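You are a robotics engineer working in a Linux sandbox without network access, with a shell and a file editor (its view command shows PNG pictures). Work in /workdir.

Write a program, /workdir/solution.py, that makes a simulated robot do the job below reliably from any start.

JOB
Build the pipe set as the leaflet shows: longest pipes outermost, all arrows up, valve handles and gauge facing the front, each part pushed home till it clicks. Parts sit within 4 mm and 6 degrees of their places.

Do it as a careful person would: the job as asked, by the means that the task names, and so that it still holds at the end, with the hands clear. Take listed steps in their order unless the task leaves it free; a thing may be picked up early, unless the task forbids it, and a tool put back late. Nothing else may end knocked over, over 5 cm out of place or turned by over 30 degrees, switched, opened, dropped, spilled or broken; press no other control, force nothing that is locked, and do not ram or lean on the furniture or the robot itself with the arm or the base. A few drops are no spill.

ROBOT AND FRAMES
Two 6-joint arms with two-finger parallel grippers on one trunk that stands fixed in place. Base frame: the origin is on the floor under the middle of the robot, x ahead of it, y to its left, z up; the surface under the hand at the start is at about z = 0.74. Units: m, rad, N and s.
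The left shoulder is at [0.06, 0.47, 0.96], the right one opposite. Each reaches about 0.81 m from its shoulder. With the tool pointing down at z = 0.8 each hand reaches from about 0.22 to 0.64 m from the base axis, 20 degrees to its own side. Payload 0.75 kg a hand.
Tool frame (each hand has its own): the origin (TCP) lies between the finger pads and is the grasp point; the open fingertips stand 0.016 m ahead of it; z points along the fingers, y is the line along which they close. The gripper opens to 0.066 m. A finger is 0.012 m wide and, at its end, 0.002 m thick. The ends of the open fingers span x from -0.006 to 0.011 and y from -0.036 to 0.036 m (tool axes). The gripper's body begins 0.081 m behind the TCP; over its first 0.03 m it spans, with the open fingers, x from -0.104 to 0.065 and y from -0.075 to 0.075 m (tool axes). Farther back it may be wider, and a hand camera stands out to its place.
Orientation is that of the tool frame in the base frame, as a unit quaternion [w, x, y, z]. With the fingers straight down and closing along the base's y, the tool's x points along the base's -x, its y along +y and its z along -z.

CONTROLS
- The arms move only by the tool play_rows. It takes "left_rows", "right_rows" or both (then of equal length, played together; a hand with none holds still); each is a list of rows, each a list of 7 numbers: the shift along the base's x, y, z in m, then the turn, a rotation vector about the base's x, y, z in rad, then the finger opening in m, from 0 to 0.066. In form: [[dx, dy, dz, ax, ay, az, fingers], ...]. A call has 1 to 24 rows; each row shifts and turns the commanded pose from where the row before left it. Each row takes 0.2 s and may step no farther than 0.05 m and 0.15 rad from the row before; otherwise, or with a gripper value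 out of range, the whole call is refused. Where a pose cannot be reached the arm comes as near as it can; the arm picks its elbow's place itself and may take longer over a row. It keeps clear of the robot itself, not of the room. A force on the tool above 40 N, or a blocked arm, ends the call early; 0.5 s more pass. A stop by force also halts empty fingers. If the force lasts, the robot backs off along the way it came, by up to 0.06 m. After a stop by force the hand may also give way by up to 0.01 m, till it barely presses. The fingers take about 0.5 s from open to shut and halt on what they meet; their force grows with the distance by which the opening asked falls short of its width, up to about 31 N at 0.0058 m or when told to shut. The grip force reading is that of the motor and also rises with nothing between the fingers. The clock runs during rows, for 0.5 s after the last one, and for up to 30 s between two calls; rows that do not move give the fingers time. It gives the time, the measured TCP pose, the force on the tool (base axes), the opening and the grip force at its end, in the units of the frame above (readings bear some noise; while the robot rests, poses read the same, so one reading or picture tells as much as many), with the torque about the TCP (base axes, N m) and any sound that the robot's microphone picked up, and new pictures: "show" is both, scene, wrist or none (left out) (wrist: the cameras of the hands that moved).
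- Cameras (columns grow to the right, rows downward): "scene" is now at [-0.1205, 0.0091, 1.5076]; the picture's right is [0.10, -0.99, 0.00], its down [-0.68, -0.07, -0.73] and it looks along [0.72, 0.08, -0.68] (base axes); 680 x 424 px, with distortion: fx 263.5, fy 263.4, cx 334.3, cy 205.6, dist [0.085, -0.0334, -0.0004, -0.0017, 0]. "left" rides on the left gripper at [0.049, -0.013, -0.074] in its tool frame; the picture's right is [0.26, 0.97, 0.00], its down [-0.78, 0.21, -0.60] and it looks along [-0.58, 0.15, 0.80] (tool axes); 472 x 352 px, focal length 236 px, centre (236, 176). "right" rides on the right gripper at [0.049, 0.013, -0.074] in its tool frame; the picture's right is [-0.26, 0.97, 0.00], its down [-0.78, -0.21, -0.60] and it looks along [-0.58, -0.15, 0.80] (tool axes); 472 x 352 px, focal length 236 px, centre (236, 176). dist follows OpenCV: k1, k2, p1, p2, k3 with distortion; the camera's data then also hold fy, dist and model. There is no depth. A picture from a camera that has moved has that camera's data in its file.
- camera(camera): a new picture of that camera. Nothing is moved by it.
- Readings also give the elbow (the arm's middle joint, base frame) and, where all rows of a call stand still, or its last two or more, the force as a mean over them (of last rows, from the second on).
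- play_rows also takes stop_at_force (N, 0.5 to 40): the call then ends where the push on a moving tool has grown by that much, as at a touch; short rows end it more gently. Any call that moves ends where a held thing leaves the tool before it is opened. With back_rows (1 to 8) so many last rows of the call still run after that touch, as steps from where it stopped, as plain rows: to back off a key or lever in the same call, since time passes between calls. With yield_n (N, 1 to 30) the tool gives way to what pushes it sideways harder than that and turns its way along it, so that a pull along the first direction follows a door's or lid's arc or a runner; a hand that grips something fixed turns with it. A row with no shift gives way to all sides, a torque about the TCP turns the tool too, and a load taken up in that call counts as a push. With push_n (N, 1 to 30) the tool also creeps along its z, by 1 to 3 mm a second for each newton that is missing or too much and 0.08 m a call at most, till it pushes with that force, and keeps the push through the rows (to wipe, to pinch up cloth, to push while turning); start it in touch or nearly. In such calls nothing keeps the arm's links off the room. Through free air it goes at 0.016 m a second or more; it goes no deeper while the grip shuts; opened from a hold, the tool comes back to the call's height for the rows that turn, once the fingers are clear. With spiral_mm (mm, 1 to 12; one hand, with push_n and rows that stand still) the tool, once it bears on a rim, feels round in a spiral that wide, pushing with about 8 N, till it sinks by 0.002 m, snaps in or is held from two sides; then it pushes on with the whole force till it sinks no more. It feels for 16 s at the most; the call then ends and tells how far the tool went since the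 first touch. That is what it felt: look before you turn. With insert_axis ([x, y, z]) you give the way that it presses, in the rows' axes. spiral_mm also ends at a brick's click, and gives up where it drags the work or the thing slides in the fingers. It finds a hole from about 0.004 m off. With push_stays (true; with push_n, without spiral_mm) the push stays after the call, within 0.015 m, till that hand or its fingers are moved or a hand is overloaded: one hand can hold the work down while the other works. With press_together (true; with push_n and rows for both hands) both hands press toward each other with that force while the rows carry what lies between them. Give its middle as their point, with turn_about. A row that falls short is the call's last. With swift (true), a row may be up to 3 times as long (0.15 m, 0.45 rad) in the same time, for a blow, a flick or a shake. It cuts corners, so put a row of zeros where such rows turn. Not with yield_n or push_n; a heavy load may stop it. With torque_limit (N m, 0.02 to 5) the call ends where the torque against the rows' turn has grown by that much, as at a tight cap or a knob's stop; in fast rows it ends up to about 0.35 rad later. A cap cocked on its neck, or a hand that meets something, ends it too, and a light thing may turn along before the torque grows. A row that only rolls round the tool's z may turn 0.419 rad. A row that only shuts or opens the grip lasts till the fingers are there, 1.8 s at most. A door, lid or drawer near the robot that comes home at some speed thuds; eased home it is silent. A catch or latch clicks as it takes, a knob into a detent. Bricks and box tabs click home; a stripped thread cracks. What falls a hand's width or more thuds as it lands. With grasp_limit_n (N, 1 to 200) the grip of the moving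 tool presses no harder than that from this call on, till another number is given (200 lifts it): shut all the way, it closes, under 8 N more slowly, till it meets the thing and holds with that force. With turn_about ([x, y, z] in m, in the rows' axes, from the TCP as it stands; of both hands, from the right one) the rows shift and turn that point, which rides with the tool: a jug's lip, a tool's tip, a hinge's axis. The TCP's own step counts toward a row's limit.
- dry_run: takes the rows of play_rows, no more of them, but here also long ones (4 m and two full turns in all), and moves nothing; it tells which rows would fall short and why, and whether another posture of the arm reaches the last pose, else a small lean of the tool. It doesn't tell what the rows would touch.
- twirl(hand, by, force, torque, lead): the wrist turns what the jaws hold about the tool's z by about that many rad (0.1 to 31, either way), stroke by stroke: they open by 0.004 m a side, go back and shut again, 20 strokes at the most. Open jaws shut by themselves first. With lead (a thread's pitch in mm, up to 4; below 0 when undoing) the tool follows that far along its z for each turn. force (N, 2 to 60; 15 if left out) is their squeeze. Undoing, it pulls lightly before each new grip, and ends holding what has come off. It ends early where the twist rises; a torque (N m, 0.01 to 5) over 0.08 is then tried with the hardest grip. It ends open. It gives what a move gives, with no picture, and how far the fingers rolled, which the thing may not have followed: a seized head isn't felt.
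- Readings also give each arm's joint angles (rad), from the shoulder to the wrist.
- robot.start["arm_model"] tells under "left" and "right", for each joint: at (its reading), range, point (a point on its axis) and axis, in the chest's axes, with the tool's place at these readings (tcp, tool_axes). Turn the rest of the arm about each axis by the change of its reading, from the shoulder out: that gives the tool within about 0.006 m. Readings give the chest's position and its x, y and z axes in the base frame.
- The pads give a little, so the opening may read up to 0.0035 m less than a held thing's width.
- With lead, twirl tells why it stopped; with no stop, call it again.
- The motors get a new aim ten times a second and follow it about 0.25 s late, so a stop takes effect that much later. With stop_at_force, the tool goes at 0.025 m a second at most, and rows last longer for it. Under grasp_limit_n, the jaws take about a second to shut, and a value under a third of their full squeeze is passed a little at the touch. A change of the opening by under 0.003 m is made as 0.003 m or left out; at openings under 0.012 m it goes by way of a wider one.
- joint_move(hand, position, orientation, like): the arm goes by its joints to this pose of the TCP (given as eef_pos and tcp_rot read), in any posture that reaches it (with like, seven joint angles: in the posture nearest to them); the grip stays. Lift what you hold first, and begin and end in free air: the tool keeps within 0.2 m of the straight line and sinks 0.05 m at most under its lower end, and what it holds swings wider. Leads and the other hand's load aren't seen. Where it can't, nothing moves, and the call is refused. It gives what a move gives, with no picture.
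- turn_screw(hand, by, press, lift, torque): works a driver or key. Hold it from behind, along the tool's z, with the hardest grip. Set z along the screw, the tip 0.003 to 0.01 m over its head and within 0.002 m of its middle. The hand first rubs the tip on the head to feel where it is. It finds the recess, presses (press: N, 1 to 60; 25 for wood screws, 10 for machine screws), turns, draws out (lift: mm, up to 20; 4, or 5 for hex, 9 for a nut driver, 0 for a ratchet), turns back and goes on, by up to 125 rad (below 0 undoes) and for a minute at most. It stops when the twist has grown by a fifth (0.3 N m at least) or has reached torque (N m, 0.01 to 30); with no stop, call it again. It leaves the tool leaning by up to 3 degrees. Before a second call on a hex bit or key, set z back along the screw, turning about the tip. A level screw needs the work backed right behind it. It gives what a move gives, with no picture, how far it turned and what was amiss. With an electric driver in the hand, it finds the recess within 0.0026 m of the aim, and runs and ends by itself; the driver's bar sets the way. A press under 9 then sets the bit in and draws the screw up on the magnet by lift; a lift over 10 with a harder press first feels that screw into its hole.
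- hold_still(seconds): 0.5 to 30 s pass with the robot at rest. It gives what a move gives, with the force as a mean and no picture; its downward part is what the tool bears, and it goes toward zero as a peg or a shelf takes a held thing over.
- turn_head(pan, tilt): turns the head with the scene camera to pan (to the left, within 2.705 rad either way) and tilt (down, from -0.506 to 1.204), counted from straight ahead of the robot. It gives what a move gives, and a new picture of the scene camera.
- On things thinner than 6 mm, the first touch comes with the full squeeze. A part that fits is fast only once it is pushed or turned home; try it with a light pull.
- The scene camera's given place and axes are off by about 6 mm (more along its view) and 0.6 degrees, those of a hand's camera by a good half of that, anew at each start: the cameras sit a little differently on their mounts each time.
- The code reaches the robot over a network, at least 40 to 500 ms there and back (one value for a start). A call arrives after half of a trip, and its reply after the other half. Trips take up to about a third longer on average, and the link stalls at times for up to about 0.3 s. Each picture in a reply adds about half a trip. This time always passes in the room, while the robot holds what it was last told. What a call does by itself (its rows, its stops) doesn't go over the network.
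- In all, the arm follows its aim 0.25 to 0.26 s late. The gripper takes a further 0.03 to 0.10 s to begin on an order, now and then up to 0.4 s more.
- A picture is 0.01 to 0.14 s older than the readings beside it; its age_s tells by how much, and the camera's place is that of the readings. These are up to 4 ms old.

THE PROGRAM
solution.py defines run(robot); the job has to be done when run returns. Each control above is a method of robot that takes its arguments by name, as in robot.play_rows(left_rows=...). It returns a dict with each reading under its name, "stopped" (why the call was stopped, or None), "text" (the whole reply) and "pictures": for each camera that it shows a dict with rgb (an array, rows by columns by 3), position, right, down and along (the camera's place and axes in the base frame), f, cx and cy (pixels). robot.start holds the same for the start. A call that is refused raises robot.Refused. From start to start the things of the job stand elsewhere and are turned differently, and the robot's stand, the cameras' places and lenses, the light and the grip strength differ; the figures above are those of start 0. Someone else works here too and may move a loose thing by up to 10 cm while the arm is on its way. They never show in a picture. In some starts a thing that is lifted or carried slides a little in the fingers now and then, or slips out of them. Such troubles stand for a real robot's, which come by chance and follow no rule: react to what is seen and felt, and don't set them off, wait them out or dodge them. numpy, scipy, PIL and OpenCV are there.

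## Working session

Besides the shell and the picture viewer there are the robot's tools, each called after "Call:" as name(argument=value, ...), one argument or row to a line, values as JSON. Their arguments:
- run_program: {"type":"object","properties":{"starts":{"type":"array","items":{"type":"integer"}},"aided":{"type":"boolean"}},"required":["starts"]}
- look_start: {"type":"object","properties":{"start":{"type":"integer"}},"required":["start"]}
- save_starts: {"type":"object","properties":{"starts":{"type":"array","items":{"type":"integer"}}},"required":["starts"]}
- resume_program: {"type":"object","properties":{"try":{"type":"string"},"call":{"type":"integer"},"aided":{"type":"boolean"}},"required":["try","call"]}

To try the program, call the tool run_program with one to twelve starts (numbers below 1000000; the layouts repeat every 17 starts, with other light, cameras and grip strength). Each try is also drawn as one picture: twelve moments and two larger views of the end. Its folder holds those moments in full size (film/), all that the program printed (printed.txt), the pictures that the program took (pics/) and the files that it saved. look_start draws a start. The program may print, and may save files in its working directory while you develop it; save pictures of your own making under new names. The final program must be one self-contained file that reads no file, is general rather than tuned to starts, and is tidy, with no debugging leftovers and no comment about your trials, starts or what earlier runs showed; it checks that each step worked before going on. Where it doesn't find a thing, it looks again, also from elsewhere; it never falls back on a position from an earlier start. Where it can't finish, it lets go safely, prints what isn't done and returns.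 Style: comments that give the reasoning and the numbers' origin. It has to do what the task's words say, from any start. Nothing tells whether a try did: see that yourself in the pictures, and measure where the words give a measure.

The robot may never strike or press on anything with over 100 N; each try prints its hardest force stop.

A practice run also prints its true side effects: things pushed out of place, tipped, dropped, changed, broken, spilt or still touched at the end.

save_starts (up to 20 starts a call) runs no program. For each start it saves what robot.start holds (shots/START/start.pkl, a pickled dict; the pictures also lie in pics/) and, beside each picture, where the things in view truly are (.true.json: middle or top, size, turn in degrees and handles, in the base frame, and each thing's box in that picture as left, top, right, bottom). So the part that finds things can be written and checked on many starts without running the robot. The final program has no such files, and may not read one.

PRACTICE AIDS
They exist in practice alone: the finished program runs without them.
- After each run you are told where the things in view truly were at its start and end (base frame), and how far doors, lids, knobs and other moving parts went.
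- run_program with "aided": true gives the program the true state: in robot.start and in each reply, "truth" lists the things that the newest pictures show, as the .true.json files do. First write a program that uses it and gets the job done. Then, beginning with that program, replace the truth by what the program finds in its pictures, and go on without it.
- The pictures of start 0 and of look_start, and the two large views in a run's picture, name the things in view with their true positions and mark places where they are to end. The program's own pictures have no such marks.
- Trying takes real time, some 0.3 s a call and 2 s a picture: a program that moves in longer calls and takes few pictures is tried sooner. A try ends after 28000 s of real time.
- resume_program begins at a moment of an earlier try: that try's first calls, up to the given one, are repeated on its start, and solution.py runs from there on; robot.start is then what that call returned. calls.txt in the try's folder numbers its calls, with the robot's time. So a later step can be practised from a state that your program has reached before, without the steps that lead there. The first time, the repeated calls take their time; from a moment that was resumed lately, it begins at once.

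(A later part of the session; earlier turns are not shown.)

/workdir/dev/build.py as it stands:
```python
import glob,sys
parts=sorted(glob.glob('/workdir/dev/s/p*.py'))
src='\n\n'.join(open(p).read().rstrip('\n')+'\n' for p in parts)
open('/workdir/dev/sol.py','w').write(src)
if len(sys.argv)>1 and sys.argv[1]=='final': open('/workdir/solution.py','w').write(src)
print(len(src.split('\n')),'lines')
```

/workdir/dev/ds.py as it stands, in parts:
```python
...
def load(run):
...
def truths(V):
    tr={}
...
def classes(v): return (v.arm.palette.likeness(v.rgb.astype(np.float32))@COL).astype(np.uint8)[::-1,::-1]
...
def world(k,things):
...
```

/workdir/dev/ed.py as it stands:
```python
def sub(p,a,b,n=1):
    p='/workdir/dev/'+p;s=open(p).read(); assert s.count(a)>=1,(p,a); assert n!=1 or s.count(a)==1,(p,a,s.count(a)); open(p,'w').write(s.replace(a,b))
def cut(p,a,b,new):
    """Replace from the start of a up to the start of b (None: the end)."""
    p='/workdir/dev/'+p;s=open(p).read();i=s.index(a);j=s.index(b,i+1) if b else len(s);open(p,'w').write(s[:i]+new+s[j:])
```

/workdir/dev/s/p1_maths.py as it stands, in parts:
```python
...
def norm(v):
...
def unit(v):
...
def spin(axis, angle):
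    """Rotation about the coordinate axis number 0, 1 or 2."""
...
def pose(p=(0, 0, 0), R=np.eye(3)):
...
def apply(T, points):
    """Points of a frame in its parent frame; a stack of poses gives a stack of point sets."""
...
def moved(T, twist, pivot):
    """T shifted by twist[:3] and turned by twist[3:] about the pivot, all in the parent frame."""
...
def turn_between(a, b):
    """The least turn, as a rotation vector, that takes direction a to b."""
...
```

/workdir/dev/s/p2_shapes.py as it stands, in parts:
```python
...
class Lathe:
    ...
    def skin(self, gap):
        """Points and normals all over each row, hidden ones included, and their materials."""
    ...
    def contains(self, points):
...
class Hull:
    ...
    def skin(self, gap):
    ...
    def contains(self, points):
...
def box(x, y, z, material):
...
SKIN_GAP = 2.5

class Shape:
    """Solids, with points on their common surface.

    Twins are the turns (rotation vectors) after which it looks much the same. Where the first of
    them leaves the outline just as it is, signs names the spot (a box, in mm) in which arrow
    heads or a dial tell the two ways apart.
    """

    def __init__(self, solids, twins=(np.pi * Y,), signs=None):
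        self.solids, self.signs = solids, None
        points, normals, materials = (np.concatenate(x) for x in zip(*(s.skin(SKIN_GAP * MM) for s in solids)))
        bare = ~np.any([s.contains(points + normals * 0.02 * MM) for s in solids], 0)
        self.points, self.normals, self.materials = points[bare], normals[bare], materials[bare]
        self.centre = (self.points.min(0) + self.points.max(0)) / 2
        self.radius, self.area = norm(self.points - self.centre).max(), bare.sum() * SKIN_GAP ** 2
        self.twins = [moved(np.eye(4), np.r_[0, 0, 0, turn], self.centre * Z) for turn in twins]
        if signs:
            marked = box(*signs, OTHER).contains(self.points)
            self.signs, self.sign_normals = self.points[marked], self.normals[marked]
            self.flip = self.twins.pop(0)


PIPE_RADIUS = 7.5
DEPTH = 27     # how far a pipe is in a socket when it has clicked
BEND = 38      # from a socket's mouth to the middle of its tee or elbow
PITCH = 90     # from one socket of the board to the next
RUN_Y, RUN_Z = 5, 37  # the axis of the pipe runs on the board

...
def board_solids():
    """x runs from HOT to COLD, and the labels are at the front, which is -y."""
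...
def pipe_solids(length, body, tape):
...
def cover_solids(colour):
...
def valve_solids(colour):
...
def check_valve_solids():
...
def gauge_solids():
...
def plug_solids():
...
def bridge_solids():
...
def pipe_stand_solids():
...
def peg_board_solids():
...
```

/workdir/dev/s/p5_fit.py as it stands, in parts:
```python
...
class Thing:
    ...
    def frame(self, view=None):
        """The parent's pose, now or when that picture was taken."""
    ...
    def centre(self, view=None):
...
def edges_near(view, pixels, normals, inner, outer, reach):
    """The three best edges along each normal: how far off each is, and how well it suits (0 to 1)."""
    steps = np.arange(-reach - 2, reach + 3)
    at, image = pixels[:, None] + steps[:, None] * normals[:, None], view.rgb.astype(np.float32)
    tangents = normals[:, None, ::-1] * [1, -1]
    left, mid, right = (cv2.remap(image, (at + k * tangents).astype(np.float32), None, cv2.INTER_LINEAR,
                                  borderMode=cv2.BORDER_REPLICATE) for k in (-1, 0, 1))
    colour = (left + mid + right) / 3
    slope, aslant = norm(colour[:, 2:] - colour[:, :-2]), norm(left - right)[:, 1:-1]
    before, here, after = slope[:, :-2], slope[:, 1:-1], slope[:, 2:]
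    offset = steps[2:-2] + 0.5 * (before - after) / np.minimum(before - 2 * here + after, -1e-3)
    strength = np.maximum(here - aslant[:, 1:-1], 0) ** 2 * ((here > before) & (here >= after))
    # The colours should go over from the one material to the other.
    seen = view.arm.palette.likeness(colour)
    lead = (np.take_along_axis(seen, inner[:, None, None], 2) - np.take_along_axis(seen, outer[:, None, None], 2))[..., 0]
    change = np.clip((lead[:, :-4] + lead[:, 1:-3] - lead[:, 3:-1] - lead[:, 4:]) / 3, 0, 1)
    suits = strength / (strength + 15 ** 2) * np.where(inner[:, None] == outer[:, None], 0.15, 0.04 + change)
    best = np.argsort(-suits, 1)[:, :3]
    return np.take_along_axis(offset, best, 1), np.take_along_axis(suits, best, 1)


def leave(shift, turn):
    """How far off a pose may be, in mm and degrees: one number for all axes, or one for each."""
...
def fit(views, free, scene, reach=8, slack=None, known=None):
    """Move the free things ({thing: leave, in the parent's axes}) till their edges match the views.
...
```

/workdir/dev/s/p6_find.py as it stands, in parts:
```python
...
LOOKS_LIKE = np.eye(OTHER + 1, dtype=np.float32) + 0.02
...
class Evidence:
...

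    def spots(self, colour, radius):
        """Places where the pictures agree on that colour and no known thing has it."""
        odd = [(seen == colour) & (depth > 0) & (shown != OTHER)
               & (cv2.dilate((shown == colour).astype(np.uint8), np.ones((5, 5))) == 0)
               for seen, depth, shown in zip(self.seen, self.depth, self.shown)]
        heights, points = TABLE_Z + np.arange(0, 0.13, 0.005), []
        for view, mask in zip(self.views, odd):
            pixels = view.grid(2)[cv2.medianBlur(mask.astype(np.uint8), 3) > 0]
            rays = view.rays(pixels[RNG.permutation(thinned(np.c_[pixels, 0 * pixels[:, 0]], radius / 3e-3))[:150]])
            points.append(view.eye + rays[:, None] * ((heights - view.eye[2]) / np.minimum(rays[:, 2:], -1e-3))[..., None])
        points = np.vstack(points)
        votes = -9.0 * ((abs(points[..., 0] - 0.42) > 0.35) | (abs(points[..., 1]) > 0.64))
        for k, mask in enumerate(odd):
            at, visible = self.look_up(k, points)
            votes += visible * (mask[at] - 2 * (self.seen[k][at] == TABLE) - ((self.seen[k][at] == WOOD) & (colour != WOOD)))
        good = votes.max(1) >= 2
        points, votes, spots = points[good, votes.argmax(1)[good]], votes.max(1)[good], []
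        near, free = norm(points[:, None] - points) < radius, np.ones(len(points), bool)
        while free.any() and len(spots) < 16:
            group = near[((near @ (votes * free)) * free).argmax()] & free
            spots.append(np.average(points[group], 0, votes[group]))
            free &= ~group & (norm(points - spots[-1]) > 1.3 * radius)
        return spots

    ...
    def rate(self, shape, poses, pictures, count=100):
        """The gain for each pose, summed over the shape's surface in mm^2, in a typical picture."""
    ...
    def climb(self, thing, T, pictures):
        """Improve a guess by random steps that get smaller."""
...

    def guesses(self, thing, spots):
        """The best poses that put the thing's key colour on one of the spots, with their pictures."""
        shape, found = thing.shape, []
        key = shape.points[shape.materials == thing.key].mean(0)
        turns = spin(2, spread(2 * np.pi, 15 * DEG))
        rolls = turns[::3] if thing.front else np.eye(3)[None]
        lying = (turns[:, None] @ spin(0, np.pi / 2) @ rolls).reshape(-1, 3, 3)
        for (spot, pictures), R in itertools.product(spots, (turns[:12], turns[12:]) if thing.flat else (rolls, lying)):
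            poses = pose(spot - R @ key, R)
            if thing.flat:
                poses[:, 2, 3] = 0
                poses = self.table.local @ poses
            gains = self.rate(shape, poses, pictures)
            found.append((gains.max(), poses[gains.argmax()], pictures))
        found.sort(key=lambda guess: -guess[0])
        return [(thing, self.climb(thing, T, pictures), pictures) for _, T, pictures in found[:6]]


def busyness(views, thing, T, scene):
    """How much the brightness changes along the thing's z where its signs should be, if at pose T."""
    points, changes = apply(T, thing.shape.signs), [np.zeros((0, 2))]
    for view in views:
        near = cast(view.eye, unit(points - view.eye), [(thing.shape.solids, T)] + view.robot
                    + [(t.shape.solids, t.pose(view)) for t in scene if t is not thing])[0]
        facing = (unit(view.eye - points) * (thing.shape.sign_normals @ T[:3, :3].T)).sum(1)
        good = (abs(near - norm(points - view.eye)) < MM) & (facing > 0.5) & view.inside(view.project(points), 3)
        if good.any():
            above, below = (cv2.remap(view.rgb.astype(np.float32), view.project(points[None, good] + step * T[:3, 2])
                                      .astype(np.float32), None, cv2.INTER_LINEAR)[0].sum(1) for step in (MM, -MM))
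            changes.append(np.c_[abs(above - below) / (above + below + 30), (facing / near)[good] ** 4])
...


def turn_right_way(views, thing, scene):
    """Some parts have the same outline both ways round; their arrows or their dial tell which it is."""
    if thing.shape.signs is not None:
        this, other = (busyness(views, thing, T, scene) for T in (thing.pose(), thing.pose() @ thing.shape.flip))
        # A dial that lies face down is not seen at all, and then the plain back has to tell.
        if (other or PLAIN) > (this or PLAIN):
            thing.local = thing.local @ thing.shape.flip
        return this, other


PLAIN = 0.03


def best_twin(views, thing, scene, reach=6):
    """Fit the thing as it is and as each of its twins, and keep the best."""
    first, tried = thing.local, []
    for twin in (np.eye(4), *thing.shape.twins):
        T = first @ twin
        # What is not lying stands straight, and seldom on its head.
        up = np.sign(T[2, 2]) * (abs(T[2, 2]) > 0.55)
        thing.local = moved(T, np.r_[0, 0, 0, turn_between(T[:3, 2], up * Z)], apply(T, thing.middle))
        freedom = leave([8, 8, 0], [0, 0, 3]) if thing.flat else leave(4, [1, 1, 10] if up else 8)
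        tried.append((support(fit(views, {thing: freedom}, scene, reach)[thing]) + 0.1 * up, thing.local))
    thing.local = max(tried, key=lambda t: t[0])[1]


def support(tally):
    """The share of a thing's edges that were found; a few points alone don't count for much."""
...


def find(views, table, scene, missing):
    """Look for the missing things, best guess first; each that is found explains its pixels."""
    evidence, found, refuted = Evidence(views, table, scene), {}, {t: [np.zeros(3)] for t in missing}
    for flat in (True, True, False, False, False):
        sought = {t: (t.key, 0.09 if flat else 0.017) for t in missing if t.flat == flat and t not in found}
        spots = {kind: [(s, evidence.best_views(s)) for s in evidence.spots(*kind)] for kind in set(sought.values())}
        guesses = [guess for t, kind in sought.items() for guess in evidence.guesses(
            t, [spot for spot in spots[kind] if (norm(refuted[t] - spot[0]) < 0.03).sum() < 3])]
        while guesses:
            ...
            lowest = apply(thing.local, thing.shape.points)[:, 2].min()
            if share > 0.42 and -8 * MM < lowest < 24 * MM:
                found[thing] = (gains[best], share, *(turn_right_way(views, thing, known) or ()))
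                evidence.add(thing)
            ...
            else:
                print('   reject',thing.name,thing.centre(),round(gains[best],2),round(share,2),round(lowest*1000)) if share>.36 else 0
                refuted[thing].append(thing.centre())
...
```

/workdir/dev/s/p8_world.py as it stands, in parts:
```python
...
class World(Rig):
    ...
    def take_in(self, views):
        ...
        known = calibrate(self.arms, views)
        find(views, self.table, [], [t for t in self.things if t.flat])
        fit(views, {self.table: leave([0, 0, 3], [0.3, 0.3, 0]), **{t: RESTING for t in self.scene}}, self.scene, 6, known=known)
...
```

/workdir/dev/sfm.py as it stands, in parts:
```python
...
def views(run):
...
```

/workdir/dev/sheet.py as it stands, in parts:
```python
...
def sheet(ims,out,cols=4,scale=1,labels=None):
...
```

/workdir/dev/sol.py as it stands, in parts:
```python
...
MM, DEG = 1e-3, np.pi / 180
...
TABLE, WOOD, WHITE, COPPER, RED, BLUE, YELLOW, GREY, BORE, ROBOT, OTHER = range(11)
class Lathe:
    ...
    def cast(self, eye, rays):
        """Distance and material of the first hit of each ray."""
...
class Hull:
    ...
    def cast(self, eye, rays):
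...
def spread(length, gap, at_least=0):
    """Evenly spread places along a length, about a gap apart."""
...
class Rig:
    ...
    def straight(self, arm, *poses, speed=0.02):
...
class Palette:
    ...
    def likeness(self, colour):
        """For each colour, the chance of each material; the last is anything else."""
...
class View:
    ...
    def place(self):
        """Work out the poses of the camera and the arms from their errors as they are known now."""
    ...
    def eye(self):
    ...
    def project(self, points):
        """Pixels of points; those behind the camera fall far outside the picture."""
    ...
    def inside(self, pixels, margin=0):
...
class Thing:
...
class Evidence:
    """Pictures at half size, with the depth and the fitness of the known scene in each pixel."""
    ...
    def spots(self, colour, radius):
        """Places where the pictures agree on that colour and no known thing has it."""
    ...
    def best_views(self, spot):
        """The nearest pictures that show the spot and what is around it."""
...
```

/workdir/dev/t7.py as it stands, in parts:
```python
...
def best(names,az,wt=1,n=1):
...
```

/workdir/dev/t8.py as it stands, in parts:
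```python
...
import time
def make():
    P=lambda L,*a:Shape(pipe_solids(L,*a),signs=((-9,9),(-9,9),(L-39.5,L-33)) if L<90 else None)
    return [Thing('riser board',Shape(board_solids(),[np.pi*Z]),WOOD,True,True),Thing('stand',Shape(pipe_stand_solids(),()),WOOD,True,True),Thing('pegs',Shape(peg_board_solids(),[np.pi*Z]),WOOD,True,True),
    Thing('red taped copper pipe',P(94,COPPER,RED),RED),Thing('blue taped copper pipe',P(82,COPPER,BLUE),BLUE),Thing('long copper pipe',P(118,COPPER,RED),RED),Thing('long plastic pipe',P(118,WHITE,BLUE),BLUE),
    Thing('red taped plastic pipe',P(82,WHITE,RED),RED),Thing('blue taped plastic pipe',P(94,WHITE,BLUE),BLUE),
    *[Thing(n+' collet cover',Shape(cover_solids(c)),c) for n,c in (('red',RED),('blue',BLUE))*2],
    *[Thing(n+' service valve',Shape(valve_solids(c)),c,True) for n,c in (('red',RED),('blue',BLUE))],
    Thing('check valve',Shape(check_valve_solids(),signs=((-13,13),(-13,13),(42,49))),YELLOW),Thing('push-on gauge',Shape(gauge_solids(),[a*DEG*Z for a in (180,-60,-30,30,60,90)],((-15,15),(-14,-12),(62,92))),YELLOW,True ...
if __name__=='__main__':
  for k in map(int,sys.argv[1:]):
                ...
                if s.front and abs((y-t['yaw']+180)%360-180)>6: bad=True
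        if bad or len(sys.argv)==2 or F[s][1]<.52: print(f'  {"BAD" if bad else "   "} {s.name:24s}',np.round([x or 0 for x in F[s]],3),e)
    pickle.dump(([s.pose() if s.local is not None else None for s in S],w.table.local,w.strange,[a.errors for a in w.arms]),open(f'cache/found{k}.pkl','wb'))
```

```bash
cd /workdir/dev; cat > t9.py <<'E'
from t8 import *
ims=[]
for k,name in [a.split(':') for a in sys.argv[1:]]:
    k=int(k);S=make();w,V=world(k,S);P,w.table.local,w.strange,E=pickle.load(open(f'cache/found{k}.pkl','rb'))
    for a,e in zip(w.arms,E): a.errors=e
    for v in V: v.place()
    for s,p in zip(S,P): s.local=p
    tr=truths(V);b=[t for t in tr if 'board' in t['name']][0];A=pose([*b['centre'][:2],.74],spin(2,b['yaw']*DEG))@inv(S[0].pose())
    t=[t for t in tr if name in t['name']][0];c=apply(inv(A),np.array(t['centre']));th=[s for s in S if name in s.name][0]
    ev=Evidence(V,w.table,w.scene);ks=ev.best_views(c);print(k,t['name'],t['centre'],t['tilt'],len(ks),[(s-c).round(3) for s in ev.spots(th.key,.017) if norm(s-c)<.05])
    for j in list(ks[:4])+[ks[0]]*(4-len(ks[:4])):
        v=V[j];u=np.round(v.project(c)).astype(int)
        for im in (v.rgb,classes(v)[::-1,::-1]):
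            ims.append(cv2.resize(np.pad(im,((200,200),(200,200),(0,0)))[u[1]+155:u[1]+245,u[0]+155:u[0]+245][::-1,::-1],(230,230)))
sheet(ims,'/workdir/v/a.png',8,1)
E
python3 t9.py "1:blue service" 6:gauge "12:red taped plastic" 7:plug 10:plug 14:plug
```

```text
1 blue service valve [0.216, -0.456, 0.759] 79 6 []
6 push-on gauge [0.44, -0.497, 0.803] 0 6 []
12 red taped plastic pipe [0.527, 0.388, 0.786] 0 7 []
7 grey blanking plug [0.57, 0.413, 0.749] 85 7 [array([-0.002, -0.015,  0.008]), array([ 0.006,  0.012, -0.007]), array([-0.001,  0.006,  0.021])]
10 grey blanking plug [0.577, 0.331, 0.749] 85 7 [array([-0.002,  0.009, -0.001]), array([ 0.011, -0.014, -0.002])]
14 grey blanking plug [0.258, 0.385, 0.749] 85 7 []
```

View /workdir/v/a.png

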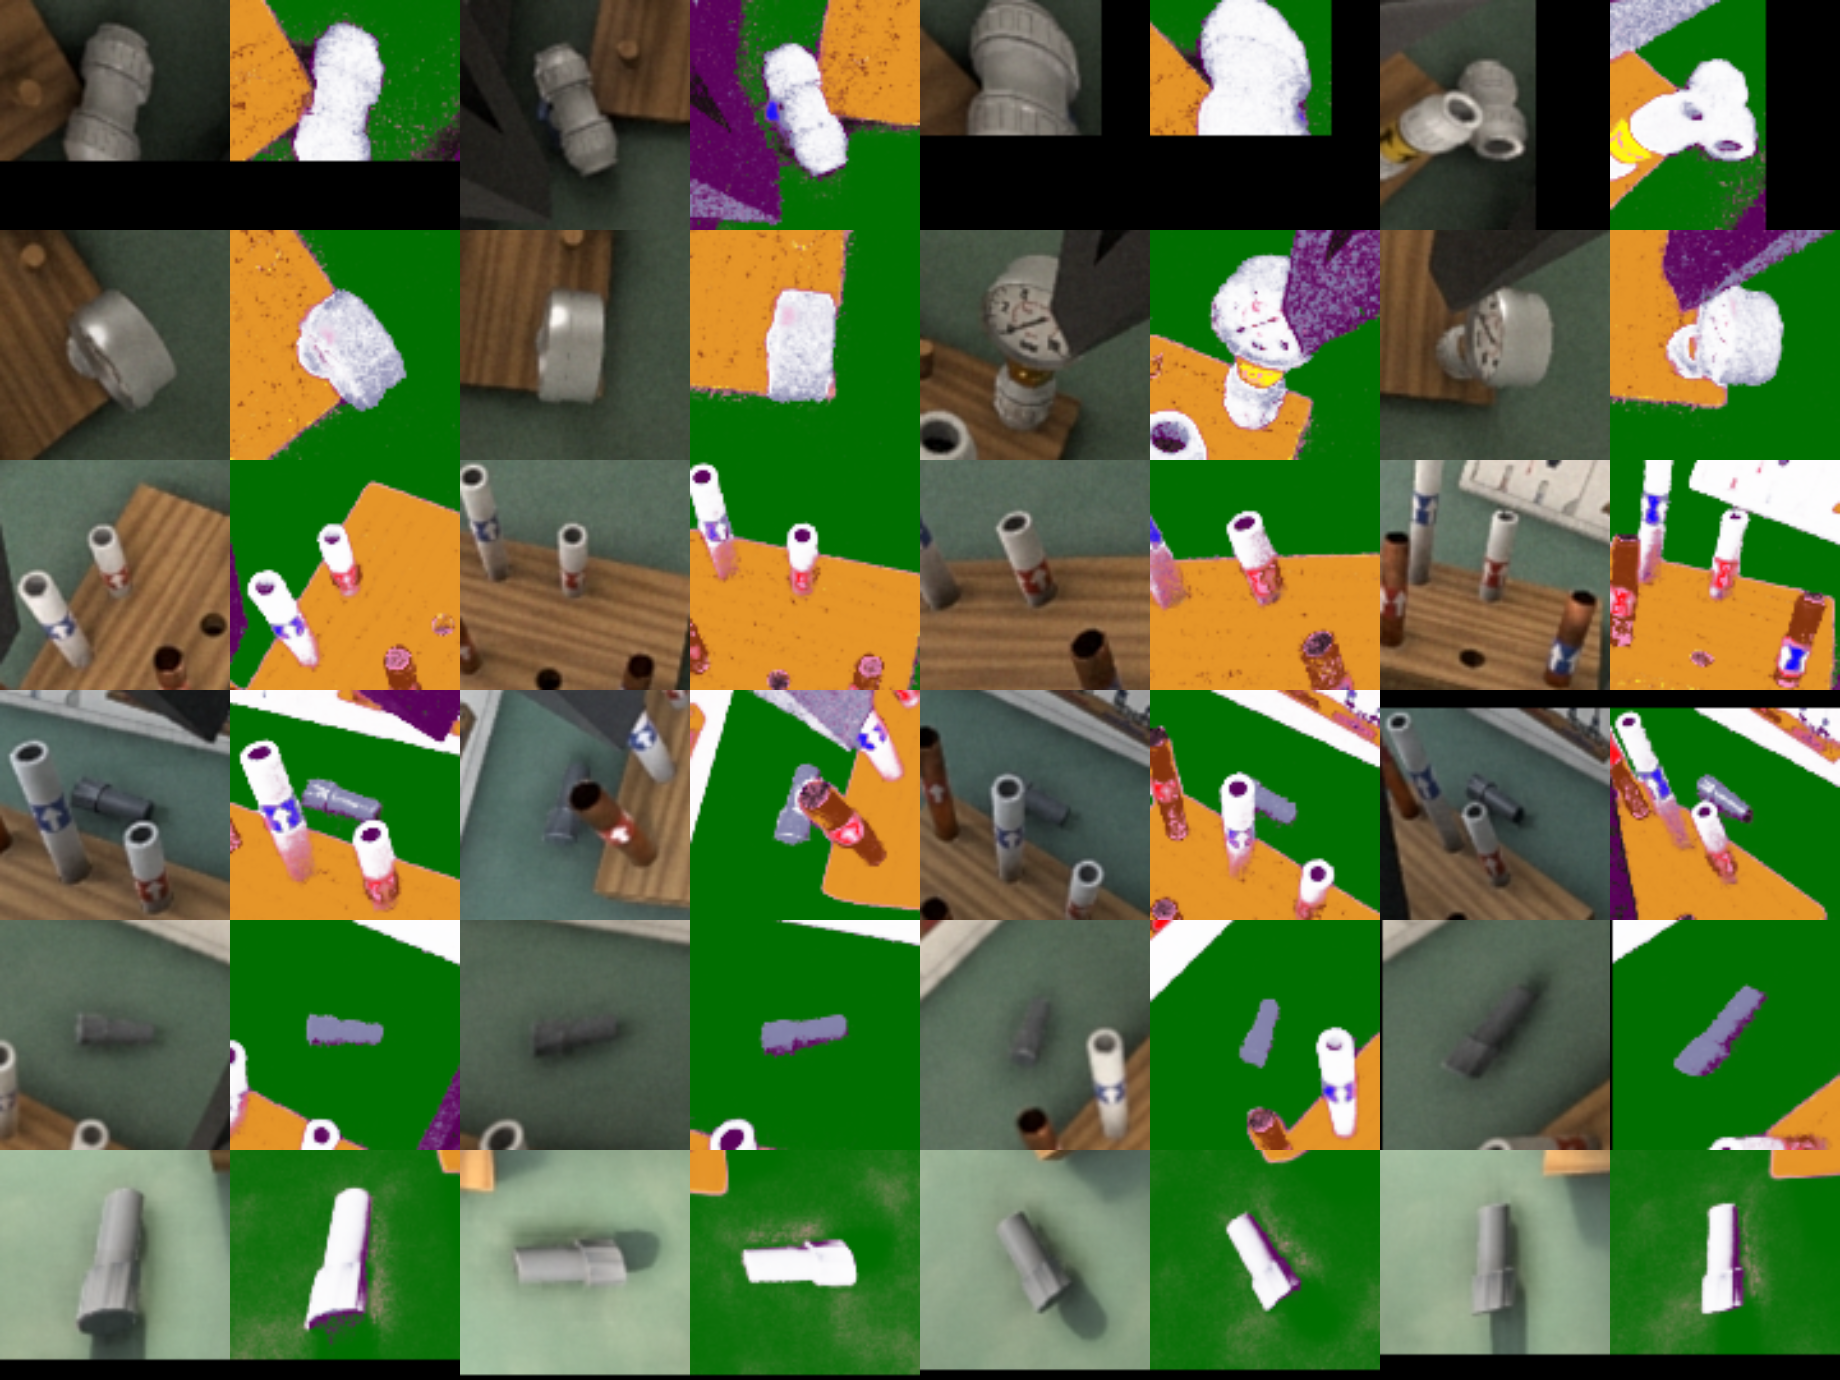

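```bash
cd /workdir/dev; python3 - <<'E'
from ed import *
sub('s/p5_fit.py','''    suits = strength / (strength + 15 ** 2) * np.where''','''    faint = 2 + 0.1 * colour[:, 2:-2].mean(-1)  # contrast counts in proportion to the brightness
    suits = strength / (strength + faint ** 2) * np.where''')
cut('s/p6_find.py','    def spots(','        heights, points','''    def spots(self, colours, radius):
        """Places where the pictures agree on those colours and no known thing has them."""
        odd = [np.isin(seen, colours) & (depth > 0) & (shown != OTHER)
               & (cv2.dilate(np.isin(shown, colours).astype(np.uint8), np.ones((5, 5))) == 0)
               for seen, depth, shown in zip(self.seen, self.depth, self.shown)]
''')
sub('s/p6_find.py','''((self.seen[k][at] == WOOD) & (colour != WOOD)))''','''((self.seen[k][at] == WOOD) & (WOOD not in colours)))''')
cut('s/p6_find.py','    def guesses(','def busyness','''    def guesses(self, thing, colours, spots):
        """The best poses that put a piece of the thing in those colours on one of the spots, with their pictures."""
        shape, found = thing.shape, []
        keys = shape.points[np.isin(shape.materials, colours)]
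        keys = np.array([k.mean(0) for k in np.array_split(keys[keys[:, 2].argsort()], 1 + 2 * (len(colours) > 1))])
        turns = spin(2, spread(2 * np.pi, 15 * DEG))
        rolls = turns[::3] if thing.front else np.eye(3)[None]
        lying = (turns[:, None] @ spin(0, np.pi / 2) @ rolls).reshape(-1, 3, 3)
        for (spot, pictures), R in itertools.product(spots, (turns[:12], turns[12:]) if thing.flat else (rolls, lying)):
            poses = np.vstack([pose(spot - R @ key, R) for key in keys])
            if thing.flat:
                poses[:, 2, 3] = 0
                poses = self.table.local @ poses
            gains = self.rate(shape, poses, pictures)
            found.append((gains.max(), poses[gains.argmax()], pictures))
        found.sort(key=lambda guess: -guess[0])
        return [(thing, self.climb(thing, T, pictures), pictures) for _, T, pictures in found[:6]]


''')
cut('s/p6_find.py','def best_twin','def support','''def agreement(view, thing, poses, scene):
    """How well the colours round a thing are explained, pixel by pixel, with it at each of the poses."""
    radius = 1.1 * thing.shape.radius * view.f / norm(thing.centre(view) - view.eye)
    step = np.ceil(radius / 40)
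    around = np.mgrid[-radius:radius:step, -radius:radius:step].reshape(2, -1).T
    pixels = (view.project(thing.centre(view)) + around[norm(around) < radius]).round().astype(int)
    pixels = pixels[view.inside(pixels)]
    fitness = np.log(view.arm.palette.likeness(view.rgb[pixels[:, 1], pixels[:, 0]].astype(np.float32)) @ LOOKS_LIKE.T)
    rays = view.rays(pixels)
    depth, material, which = cast(view.eye, rays, [(t.shape.solids, t.pose(view)) for t in scene if t is not thing] + view.robot)
    hits = [cast(view.eye, rays, [(thing.shape.solids, thing.frame(view) @ local)]) for local in poses]
    shown = [np.where(far < depth, its, np.where(which < 0, TABLE, material)) for far, its, _ in hits]
    return fitness[np.arange(len(rays)), shown].sum(1) * step ** 2


def best_twin(views, thing, scene, reach=6):
    """Fit the thing as it is, as each of its twins and upright, and keep what agrees best with the views."""
    starts, fitted = [thing.local @ twin for twin in (np.eye(4), *thing.shape.twins)], []
    # What is not lying stands straight.
    ups = [np.sign(T[2, 2]) * (abs(T[2, 2]) > 0.55) for T in starts]
    for T, up in [*zip(starts, ups)] + [(starts[0], 1)] * (1 not in ups):
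        thing.local = moved(T, np.r_[0, 0, 0, turn_between(T[:3, 2], up * Z)], apply(T, thing.middle))
        fit(views, {thing: leave([8, 8, 0], [0, 0, 3]) if thing.flat else leave(4, [1, 1, 10] if up else 8)}, scene, reach)
        fitted.append(thing.local)
    thing.local = starts[0]
    worth = sum(agreement(view, thing, fitted, scene) for view in views)
    # Things seldom stand on their heads, so that takes clear evidence.
    thing.local = fitted[np.argmax(worth - [0.1 * abs(worth).min() * (T[2, 2] < -0.9) for T in fitted])]


''')
sub('s/p6_find.py','''    for flat in (True, True, False, False, False):
        sought = {t: (t.key, 0.09 if flat else 0.017) for t in missing if t.flat == flat and t not in found}
''','''    # First the wooden things, then the parts by their key colours, then by any colour, as the key may be hidden.
    for flat, colours in ((True, ()),) * 2 + ((False, ()),) * 2 + ((False, (WHITE, COPPER, RED, BLUE, YELLOW, GREY)),) * 2:
        sought = {t: (colours or (t.key,), 0.09 if flat else 0.017) for t in missing if t.flat == flat and t not in found}
''')
sub('s/p6_find.py','''            t, [spot for''','''            t, kind[0], [spot for''')
E
python3 build.py
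export OMP_NUM_THREADS=1; (python3 t8.py 0 1 2 3 4 5 6 7 8 > cache/o1.txt 2>&1 & python3 t8.py 9 10 11 12 13 14 15 16 > cache/o2.txt 2>&1; wait); cat cache/o1.txt cache/o2.txt
```

```text
1424 lines
start 0 25 s
      grey blanking plug       [0.626 0.514] [1. 0. 0.] tilt 86/85 yaw 151/173.0
   reject blue service valve [0.541 0.198 0.756] 0.18 0.42 -3
   reject blue service valve [0.541 0.198 0.756] 0.15 0.41 -3
start 1 26 s
  BAD blue collet cover        [0.808 0.71 ] [-0.  1. -4.] tilt 178/0
  BAD red collet cover         [0.721 0.722] [-0.  1. -3.] tilt 179/0
  BAD blue service valve       [0.413 0.567] [6. 1. 7.] tilt 78/79 yaw 29/-145.0
  BAD push-on gauge            [0.279 0.666 0.    0.   ] [-1. -0. -3.] tilt 3/0 yaw 84/-96.0
      grey blanking plug       [0.605 0.505] [-0.  1.  0.] tilt 83/85 yaw -16/76.0
start 2 23 s
  BAD blue collet cover        [0.791 0.742] [ 1. -1. -3.] tilt 177/0
      grey blanking plug       [0.596 0.494] [ 1.  1. -0.] tilt 87/85 yaw 143/-60.0
start 3 23 s
  BAD red collet cover         [0.791 0.756] [ 0.  0. -3.] tilt 179/0
  BAD blue collet cover        [0.919 0.525] [ 2. -0. -2.] tilt 125/0
  BAD blue collet cover        [0.796 0.746] [-0.  1. -3.] tilt 179/0
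  BAD blue service valve       [0.559 0.68 ] [ 0. -1.  2.] tilt 108/73 yaw 92/-113.0
start 4 22 s
  BAD blue collet cover        [0.775 0.74 ] [-1. -1. -3.] tilt 178/0
      grey blanking plug       [0.597 0.442] [-5. -1.  1.] tilt 82/85 yaw -70/19.0
start 5 23 s
  BAD red taped plastic pipe   [0.25  0.642 0.038 0.044] [-1.  1.  3.] tilt 179/0
  BAD red service valve        [0.778 0.718] [ 1. -1.  1.] tilt 108/73 yaw -13/163.0
start 6 25 s
  BAD red collet cover         [0.46  0.577] [-1.  1. -3.] tilt 179/0
   reject long copper pipe [0.503 0.044 0.753] 0.38 0.37 2
   reject blue taped plastic pipe [ 0.5   -0.108  0.762] 0.28 0.38 15
   reject long plastic pipe [ 0.507 -0.116  0.755] 0.21 0.37 5
   reject grey blanking plug [0.569 0.414 0.751] 0.38 0.37 -3
   reject long plastic pipe [ 0.539 -0.104  0.772] 0.45 0.37 16
   reject long plastic pipe [0.665 0.238 0.749] 0.28 0.37 0
   reject long plastic pipe [0.529 0.128 0.773] 0.49 0.41 23
   reject long plastic pipe [ 0.538 -0.104  0.775] 0.44 0.38 25
start 7 31 s
  BAD red taped copper pipe    [0.289 0.736] [  5. -90.   2.] tilt 1/0
  BAD blue taped copper pipe   [0.235 0.713 0.081 0.045] [  4. -90.   2.] tilt 0/0
  BAD long copper pipe         [0.218 0.676] [  5. -90.   2.] tilt 1/0
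  MISSING long plastic pipe
  BAD red taped plastic pipe   [0.196 0.703 0.079 0.061] [  5. -89.   2.] tilt 1/0
  BAD blue taped plastic pipe  [0.263 0.701] [  5. -90.   1.] tilt 1/0
  BAD red collet cover         [0.769 0.754] [  5. -88.  -1.] tilt 2/0
  BAD blue collet cover        [0.772 0.667] [  3. -88.   1.] tilt 1/0
  BAD red collet cover         [0.789 0.778] [  2. -89.   1.] tilt 2/0
  BAD blue collet cover        [0.791 0.754] [82. 30.  0.] tilt 2/0
  BAD red service valve        [0.822 0.711] [  3. -89.   0.] tilt 90/90 yaw 77/79.0
  BAD blue service valve       [0.394 0.821] [  0. -89.   0.] tilt 0/0 yaw -111/-110.0
  BAD check valve              [0.455 0.852 0.128 0.057] [  1. -90.  -0.] tilt 0/0
  BAD push-on gauge            [0.455 0.66  0.    0.068] [ -2. -90.  -1.] tilt 2/0 yaw -110/-110.0
  BAD grey blanking plug       [0.341 0.425] [  6. -90.   0.] tilt 86/85 yaw -174/-84.0
start 8 22 s
  BAD red service valve        [0.767 0.695] [ 1. -1. -1.] tilt 90/90 yaw -98/84.0
start 9 23 s
  BAD blue collet cover        [0.765 0.769] [ 0.  2. -3.] tilt 179/0
   reject grey blanking plug [0.583 0.33  0.745] 0.5 0.4 -4
start 10 27 s
  BAD red collet cover         [0.789 0.765] [-0.  0. -3.] tilt 178/0
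  MISSING grey blanking plug
start 11 23 s
  BAD blue collet cover        [0.75  0.729] [-1. -1. -3.] tilt 179/0
  BAD blue collet cover        [0.879 0.569] [ 1. -0. -2.] tilt 124/0
start 12 26 s
  MISSING red taped plastic pipe
  BAD blue collet cover        [0.799 0.701] [-0.  1. -4.] tilt 178/0
  BAD red collet cover         [0.766 0.758] [ 0.  0. -3.] tilt 180/0
  BAD red service valve        [0.669 0.698] [-1.  1.  1.] tilt 108/108 yaw 87/102.0
   reject blue collet cover [0.599 0.132 0.744] 0.98 0.48 -8
   reject blue collet cover [0.599 0.132 0.744] 0.97 0.47 -8
   reject red taped copper pipe [0.47  0.345 0.816] 0.3 0.7 29
start 13 24 s
  BAD red collet cover         [0.791 0.729] [-4. -3. -4.] tilt 178/0
  BAD blue collet cover        [0.803 0.631] [-1.  0. -3.] tilt 176/0
   reject grey blanking plug [0.267 0.384 0.749] 0.25 0.36 -3
   reject grey blanking plug [0.267 0.384 0.749] 0.26 0.36 -3
   reject grey blanking plug [0.267 0.384 0.749] 0.25 0.36 -3
start 14 25 s
  BAD blue collet cover        [0.765 0.707] [-1.  1. -3.] tilt 178/0
  BAD red collet cover         [0.789 0.745] [-1.  0. -3.] tilt 179/0
  BAD blue collet cover        [0.87  0.453] [ 2. -1. -1.] tilt 118/0
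  MISSING grey blanking plug
   reject blue collet cover [ 0.605 -0.115  0.738] 0.95 0.55 -8
   reject blue collet cover [0.563 0.083 0.737] 0.93 0.57 -9
   reject blue collet cover [0.563 0.083 0.738] 0.86 0.53 -9
start 15 22 s
  BAD blue collet cover        [0.807 0.736] [-0.  1. -3.] tilt 177/0
      grey blanking plug       [0.686 0.507] [-1.  1. -0.] tilt 87/85 yaw 97/-108.0
start 16 21 s
  BAD red collet cover         [0.732 0.772] [-2.  0. -3.] tilt 178/0
  BAD push-on gauge            [0.45  0.629 0.    0.103] [ 0.  1. -1.] tilt 1/0 yaw -71/-83.0
      grey blanking plug       [0.519 0.519] [-2.  1.  1.] tilt 89/85 yaw 108/-163.0
```

```bash
cd /workdir/dev; python3 - <<'E'
from ed import *
cut('s/p6_find.py','def turn_right_way','def agreement','')
cut('s/p6_find.py','def best_twin','def support','''def turn_right_way(views, thing, scene):
    """Some parts have much the same outline both ways round; their arrows, dial or handle tell which it is."""
    if thing.shape.flip is None:
        return
    poses = [thing.local, thing.local @ thing.shape.flip]
    if thing.shape.signs is None:
        worth = sum(agreement(view, thing, poses, scene) for view in views)
    else:
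        # A dial that lies face down is not seen at all, and then the plain back has to tell.
        worth = np.array([busyness(views, thing, local, scene) or PLAIN for local in poses])
        worth *= [1 + (T[2, 2] > 0.9) for T in thing.frame() @ poses]  # things seldom stand on their heads
    thing.local = poses[np.argmax(worth)]
    return worth


def best_twin(views, thing, scene, reach=6):
    """Fit the thing as it is, as each of its twins and upright, and keep the best."""
    starts, tried = [thing.local @ twin for twin in (np.eye(4), *thing.shape.twins)], []
    ups = [np.sign(T[2, 2]) * (abs(T[2, 2]) > 0.55) for T in starts]  # what is not lying stands straight
    for T, up in [*zip(starts, ups)] + [(starts[0], 1)] * (1 not in ups):
        thing.local = moved(T, np.r_[0, 0, 0, turn_between(T[:3, 2], up * Z)], apply(T, thing.middle))
        freedom = leave([8, 8, 0], [0, 0, 3]) if thing.flat else leave(4, [1, 1, 10] if up else 8)
        tried.append((support(fit(views, {thing: freedom}, scene, reach)[thing]) + 0.1 * up, thing.local))
    thing.local = max(tried, key=lambda t: t[0])[1]


''')
cut('s/p6_find.py','def busyness','def agreement','''PLAIN = 0.03  # blank faces measure less than this, printed ones twice as much or more


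def busyness(views, thing, local, scene):
    """How much the brightness changes along the thing's z where its signs should be, if at that pose."""
    changes = [np.zeros((0, 2))]
    for view in views:
        T = thing.frame(view) @ local
        points = apply(T, thing.shape.signs)
        near = cast(view.eye, unit(points - view.eye), [(thing.shape.solids, T)] + view.robot
                    + [(t.shape.solids, t.pose(view)) for t in scene if t is not thing])[0]
        facing = (unit(view.eye - points) * (thing.shape.sign_normals @ T[:3, :3].T)).sum(1)
        good = (abs(near - norm(points - view.eye)) < MM) & (facing > 0.4) & view.inside(view.project(points), 3)
        if good.any():
            above, below = (cv2.remap(view.rgb.astype(np.float32), view.project(points[None, good] + step * T[:3, 2])
                                      .astype(np.float32), None, cv2.INTER_LINEAR)[0].sum(1) for step in (MM, -MM))
            changes.append(np.c_[abs(above - below) / (above + below + 30), (facing / near)[good] ** 4])
    change, weight = np.vstack(changes).T
    return change @ weight / weight.sum() if len(weight) > 10 else None


''')
cut('s/p2_shapes.py','class Shape','PIPE_RADIUS','''class Shape:
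    """Solids, with points on their common surface.

    Twins are the turns (rotation vectors) after which it looks much the same. A half turn about
    the axis flip changes next to nothing in its outline; signs may name the spot (a box, in mm)
    in which arrow heads or a dial tell those two ways apart.
    """

    def __init__(self, solids, twins=(), flip=None, signs=None):
        self.solids, self.flip, self.signs = solids, None, None
        points, normals, materials = (np.concatenate(x) for x in zip(*(s.skin(SKIN_GAP * MM) for s in solids)))
        bare = ~np.any([s.contains(points + normals * 0.02 * MM) for s in solids], 0)
        self.points, self.normals, self.materials = points[bare], normals[bare], materials[bare]
        self.centre = (self.points.min(0) + self.points.max(0)) / 2
        self.radius, self.area = norm(self.points - self.centre).max(), bare.sum() * SKIN_GAP ** 2
        self.twins = [self.turned(turn) for turn in twins]
        if flip is not None:
            self.flip = self.turned(np.pi * flip)
        if signs:
            marked = box(*signs, OTHER).contains(self.points)
            self.signs, self.sign_normals = self.points[marked], self.normals[marked]

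    def turned(self, turn):
        return moved(np.eye(4), np.r_[0, 0, 0, turn], self.centre * Z)


''')
sub('s/p6_find.py','''            if share > 0.42 and -8 * MM < lowest < 24 * MM:
                found[thing] = (gains[best], share, *(turn_right_way(views, thing, known) or ()))''','''            if share > (0.58 if flat else 0.42) and -8 * MM < lowest < 24 * MM:
                found[thing] = (gains[best], share, turn_right_way(views, thing, known))''')
sub('s/p6_find.py','''if share>.36 else 0''','''if share>.39 or thing.name in getattr(find,'dbg',()) else 0''')
sub('s/p8_world.py','''        find(views, self.table, [], [t for t in self.things if t.flat])''','''        print([round(x[1],2) for x in find(views, self.table, [], [t for t in self.things if t.flat]).values()])''')
cut('t8.py','def make','if __name__','''def make():
    P=lambda L,*a:Shape(pipe_solids(L,*a),(),Y,((-9,9),(-9,9),(L-39.5,L-33))) if L<90 else Shape(pipe_solids(L,*a),[np.pi*Y])
    return [Thing('riser board',Shape(board_solids(),[np.pi*Z]),WOOD,True,True),Thing('stand',Shape(pipe_stand_solids(),()),WOOD,True,True),Thing('pegs',Shape(peg_board_solids(),[np.pi*Z]),WOOD,True,True),
    Thing('red taped copper pipe',P(94,COPPER,RED),RED),Thing('blue taped copper pipe',P(82,COPPER,BLUE),BLUE),Thing('long copper pipe',P(118,COPPER,RED),RED),Thing('long plastic pipe',P(118,WHITE,BLUE),BLUE),
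    Thing('red taped plastic pipe',P(82,WHITE,RED),RED),Thing('blue taped plastic pipe',P(94,WHITE,BLUE),BLUE),
    *[Thing(n+' collet cover',Shape(cover_solids(c),[np.pi*Y]),c) for n,c in (('red',RED),('blue',BLUE))*2],
    *[Thing(n+' service valve',Shape(valve_solids(c),(),Y),c,True) for n,c in (('red',RED),('blue',BLUE))],
    Thing('check valve',Shape(check_valve_solids(),(),Y,((-13,13),(-13,13),(42,49))),YELLOW),Thing('push-on gauge',Shape(gauge_solids(),[a*DEG*Z for a in (-60,-30,30,60,90)],Z,((-15,15),(-14,-12),(62,92))),YELLOW,True),Thing('grey blanking plug',Shape(plug_solids(),[np.pi*Y]),GREY),Thing('test link',Shape(bridge_solids(),()),RED,True)]
''')
sub('t8.py',"np.round([x or 0 for x in F[s]],3)","np.round(F[s][:2],2),F[s][2]")
sub('t8.py',"F[s][1]<.52","F[s][1]<.48 or ('service' in s.name and tilt>30)")
sub('t8.py',"    S=make();w,V","    find.dbg={7:['long plastic pipe'],10:['grey blanking plug'],14:['grey blanking plug'],12:['red taped plastic pipe']}.get(k,());S=make();w,V")
E
python3 build.py
export OMP_NUM_THREADS=1; (python3 t8.py 0 1 2 3 4 5 6 7 8 > cache/o1.txt 2>&1 & python3 t8.py 9 10 11 12 13 14 15 16 > cache/o2.txt 2>&1; wait); cat cache/o1.txt cache/o2.txt
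```

```text
1431 lines
[np.float64(0.74), np.float64(0.74), np.float64(0.64)]
start 0 24 s
  BAD push-on gauge            [0.47 0.64] [0.06  0.177] [-2. -2. -0.] tilt 2/0 yaw -69/-82.0
[np.float64(0.78), np.float64(0.71), np.float64(0.72)]
   reject blue service valve [0.541 0.198 0.756] 0.18 0.42 -3
   reject blue service valve [0.541 0.198 0.756] 0.15 0.41 -3
start 1 24 s
      red service valve        [0.67 0.73] [-9253.81  -9302.991] [0. 0. 0.] tilt 72/73 yaw 66/66.0
  BAD blue service valve       [0.41 0.58] [-11542.713 -11494.169] [7. 1. 6.] tilt 78/79 yaw 31/-145.0
  BAD push-on gauge            [0.28 0.67] [0.06 0.06] [-1. -0. -3.] tilt 3/0 yaw 84/-96.0
[np.float64(0.72), np.float64(0.72), np.float64(0.66)]
start 2 22 s
[np.float64(0.74), np.float64(0.74), np.float64(0.7)]
start 3 23 s
      red service valve        [0.74 0.72] [-12493.579 -12673.034] [ 0.  0. -1.] tilt 90/90 yaw 84/86.0
  BAD blue service valve       [0.57 0.67] [-11556.451 -11326.061] [-0. -1.  2.] tilt 108/73 yaw 88/-113.0
[np.float64(0.66), np.float64(0.7), np.float64(0.7)]
start 4 21 s
      red service valve        [0.72 0.7 ] [-14069.633 -14303.325] [ 1. -2.  0.] tilt 91/90 yaw 79/84.0
      grey blanking plug       [0.6  0.44] None [-5. -1.  1.] tilt 82/85 yaw -70/19.0
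[np.float64(0.65), np.float64(0.71), np.float64(0.67)]
start 5 22 s
      red service valve        [0.78 0.72] [-10521.024 -10449.654] [ 1. -1.  1.] tilt 72/73 yaw 165/163.0
[np.float64(0.74), np.float64(0.6), np.float64(0.7)]
start 6 24 s
      red service valve        [0.67 0.69] [-12897.589 -12466.434] [-1.  0.  0.] tilt 73/73 yaw 24/23.0
   reject riser board [0.529 0.1   0.778] 0.22 0.46 0
   reject riser board [0.529 0.1   0.778] 0.11 0.46 0
[np.float64(0.75), np.float64(0.7), np.float64(0.74)]
   reject long plastic pipe [0.663 0.238 0.751] 0.19 0.37 1
   reject long plastic pipe [0.667 0.237 0.756] 0.28 0.26 -3
   reject long plastic pipe [0.664 0.238 0.75 ] 0.21 0.36 0
   reject long plastic pipe [ 0.226 -0.454  0.741] 0.19 0.34 -4
   reject long plastic pipe [0.717 0.19  0.752] 0.17 0.16 -46
   reject long plastic pipe [ 0.624 -0.628  0.739] 0.12 0.39 -6
   reject long plastic pipe [0.628 0.538 0.746] 0.12 0.36 -5
   reject long plastic pipe [0.665 0.238 0.749] 0.29 0.36 0
   reject long plastic pipe [0.664 0.238 0.75 ] 0.21 0.37 0
   reject long plastic pipe [ 0.226 -0.519  0.741] 0.21 0.36 -4
   reject long plastic pipe [0.628 0.539 0.745] 0.14 0.36 -6
   reject long plastic pipe [0.718 0.203 0.746] 0.13 0.12 -53
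   reject long plastic pipe [ 0.626 -0.628  0.739] 0.12 0.39 -6
start 7 34 s
  MISSING long plastic pipe
  BAD red service valve        [0.81 0.7 ] [-9049.743 -9067.876] [-0.  1. -0.] tilt 90/90 yaw -103/79.0
  MISSING grey blanking plug
[np.float64(0.7), np.float64(0.73), np.float64(0.71)]
start 8 23 s
  BAD red service valve        [0.79 0.71] [-9086.806 -9128.926] [ 1. -1. -1.] tilt 90/90 yaw -98/84.0
[np.float64(0.76), np.float64(0.71), np.float64(0.74)]
start 9 23 s
      red service valve        [0.7  0.71] [-11811.74  -12026.491] [-0.  1. -0.] tilt 89/90 yaw 49/46.0
[np.float64(0.75), np.float64(0.72), np.float64(0.7)]
   reject grey blanking plug [0.582 0.33  0.747] 0.53 0.35 0
   reject grey blanking plug [0.584 0.33  0.745] 0.5 0.38 -3
   reject grey blanking plug [0.583 0.33  0.749] 0.46 0.33 -7
   reject grey blanking plug [0.575 0.344 0.752] 0.15 0.12 -11
   reject grey blanking plug [0.589 0.328 0.735] 0.06 0.05 -27
   reject grey blanking plug [ 0.312 -0.628  0.742] 0.27 0.18 -5
   reject grey blanking plug [ 0.309 -0.628  0.743] 0.26 0.19 -5
   reject grey blanking plug [0.685 0.197 0.746] 0.19 0.12 -16
   reject grey blanking plug [0.695 0.195 0.748] 0.17 0.13 -13
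   reject grey blanking plug [0.228 0.439 0.751] 0.15 0.05 -13
   reject grey blanking plug [0.228 0.447 0.765] 0.14 0.07 1
   reject grey blanking plug [ 0.31  -0.628  0.742] 0.27 0.19 -5
   reject grey blanking plug [ 0.31  -0.628  0.742] 0.27 0.18 -5
   reject grey blanking plug [0.689 0.196 0.758] 0.18 0.17 -4
   reject grey blanking plug [0.696 0.196 0.748] 0.17 0.13 -13
   reject grey blanking plug [0.227 0.438 0.751] 0.14 0.06 -14
   reject grey blanking plug [0.228 0.456 0.764] 0.13 0.08 0
start 10 25 s
  MISSING grey blanking plug
[np.float64(0.73), np.float64(0.64), np.float64(0.74)]
start 11 23 s
      blue service valve       [0.77 0.7 ] [-9978.472 -9906.094] [ 3. -1. -2.] tilt 108/108 yaw 166/166.0
[np.float64(0.7), np.float64(0.68), np.float64(0.7)]
   reject red taped plastic pipe [0.697 0.125 0.749] 0.33 0.33 0
   reject red taped plastic pipe [0.223 0.214 0.739] 0.23 0.27 -10
   reject red taped plastic pipe [ 0.568 -0.626  0.744] 0.21 0.33 -4
   reject red taped plastic pipe [0.685 0.462 0.749] 0.21 0.34 1
   reject red taped plastic pipe [0.224 0.148 0.743] 0.2 0.25 -6
   reject red taped plastic pipe [0.686 0.462 0.749] 0.18 0.35 1
   reject red taped plastic pipe [0.696 0.125 0.75 ] 0.34 0.34 0
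   reject red taped plastic pipe [0.223 0.213 0.741] 0.24 0.27 -7
   reject red taped plastic pipe [ 0.567 -0.626  0.744] 0.22 0.32 -4
   reject red taped plastic pipe [0.223 0.222 0.743] 0.21 0.3 -6
   reject red taped plastic pipe [0.224 0.148 0.742] 0.2 0.27 -7
   reject red taped plastic pipe [0.685 0.462 0.749] 0.2 0.34 1
start 12 25 s
  MISSING red taped plastic pipe
  BAD red service valve        [0.67 0.7 ] [-12030.627 -12380.768] [-1.  1.  1.] tilt 108/108 yaw 88/102.0
[np.float64(0.75), np.float64(0.73), np.float64(0.68)]
   reject red taped copper pipe [0.47  0.345 0.816] 0.29 0.69 29
start 13 22 s
[np.float64(0.76), np.float64(0.68), np.float64(0.77)]
   reject grey blanking plug [0.425 0.599 0.768] 0.57 0.3 2
   reject grey blanking plug [0.432 0.62  0.752] 0.54 0.23 -14
   reject grey blanking plug [0.427 0.601 0.775] 0.52 0.26 9
   reject grey blanking plug [0.426 0.599 0.778] 0.57 0.26 12
   reject grey blanking plug [0.432 0.619 0.769] 0.53 0.17 3
   reject grey blanking plug [0.432 0.62  0.764] 0.49 0.21 -2
   reject grey blanking plug [0.432 0.619 0.764] 0.49 0.22 -2
   reject grey blanking plug [0.432 0.62  0.744] 0.49 0.22 -22
   reject grey blanking plug [0.429 0.605 0.799] 0.22 0.21 34
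   reject grey blanking plug [0.538 0.638 0.753] 0.37 0.29 -13
   reject grey blanking plug [0.526 0.634 0.767] 0.35 0.24 0
   reject grey blanking plug [0.525 0.633 0.767] 0.34 0.24 1
   reject grey blanking plug [0.536 0.637 0.762] 0.34 0.3 -4
   reject grey blanking plug [0.267 0.384 0.749] 0.3 0.36 -3
   reject grey blanking plug [0.267 0.384 0.749] 0.27 0.37 -3
   reject grey blanking plug [0.425 0.599 0.77 ] 0.57 0.27 4
   reject grey blanking plug [0.267 0.384 0.749] 0.26 0.35 -3
   reject grey blanking plug [0.267 0.384 0.749] 0.25 0.32 -2
   reject grey blanking plug [0.426 0.6   0.801] 0.21 0.26 35
   reject grey blanking plug [ 0.178 -0.067  0.76 ] 0.1 0.09 -6
   reject grey blanking plug [0.678 0.039 0.752] 0.07 0.2 0
start 14 25 s
      blue service valve       [0.62 0.8 ] [-10769.553 -11124.273] [-2.  0.  0.] tilt 108/108 yaw -41/-35.0
  MISSING grey blanking plug
[np.float64(0.69), np.float64(0.65), np.float64(0.64)]
start 15 21 s
[np.float64(0.6), np.float64(0.66), np.float64(0.66)]
start 16 21 s
      blue service valve       [0.6  0.78] [-8473.742 -8830.686] [ 0. -1.  2.] tilt 108/108 yaw -53/-55.0
  BAD push-on gauge            [0.45 0.63] [0.06  0.207] [ 0.  1. -1.] tilt 1/0 yaw -71/-83.0
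```

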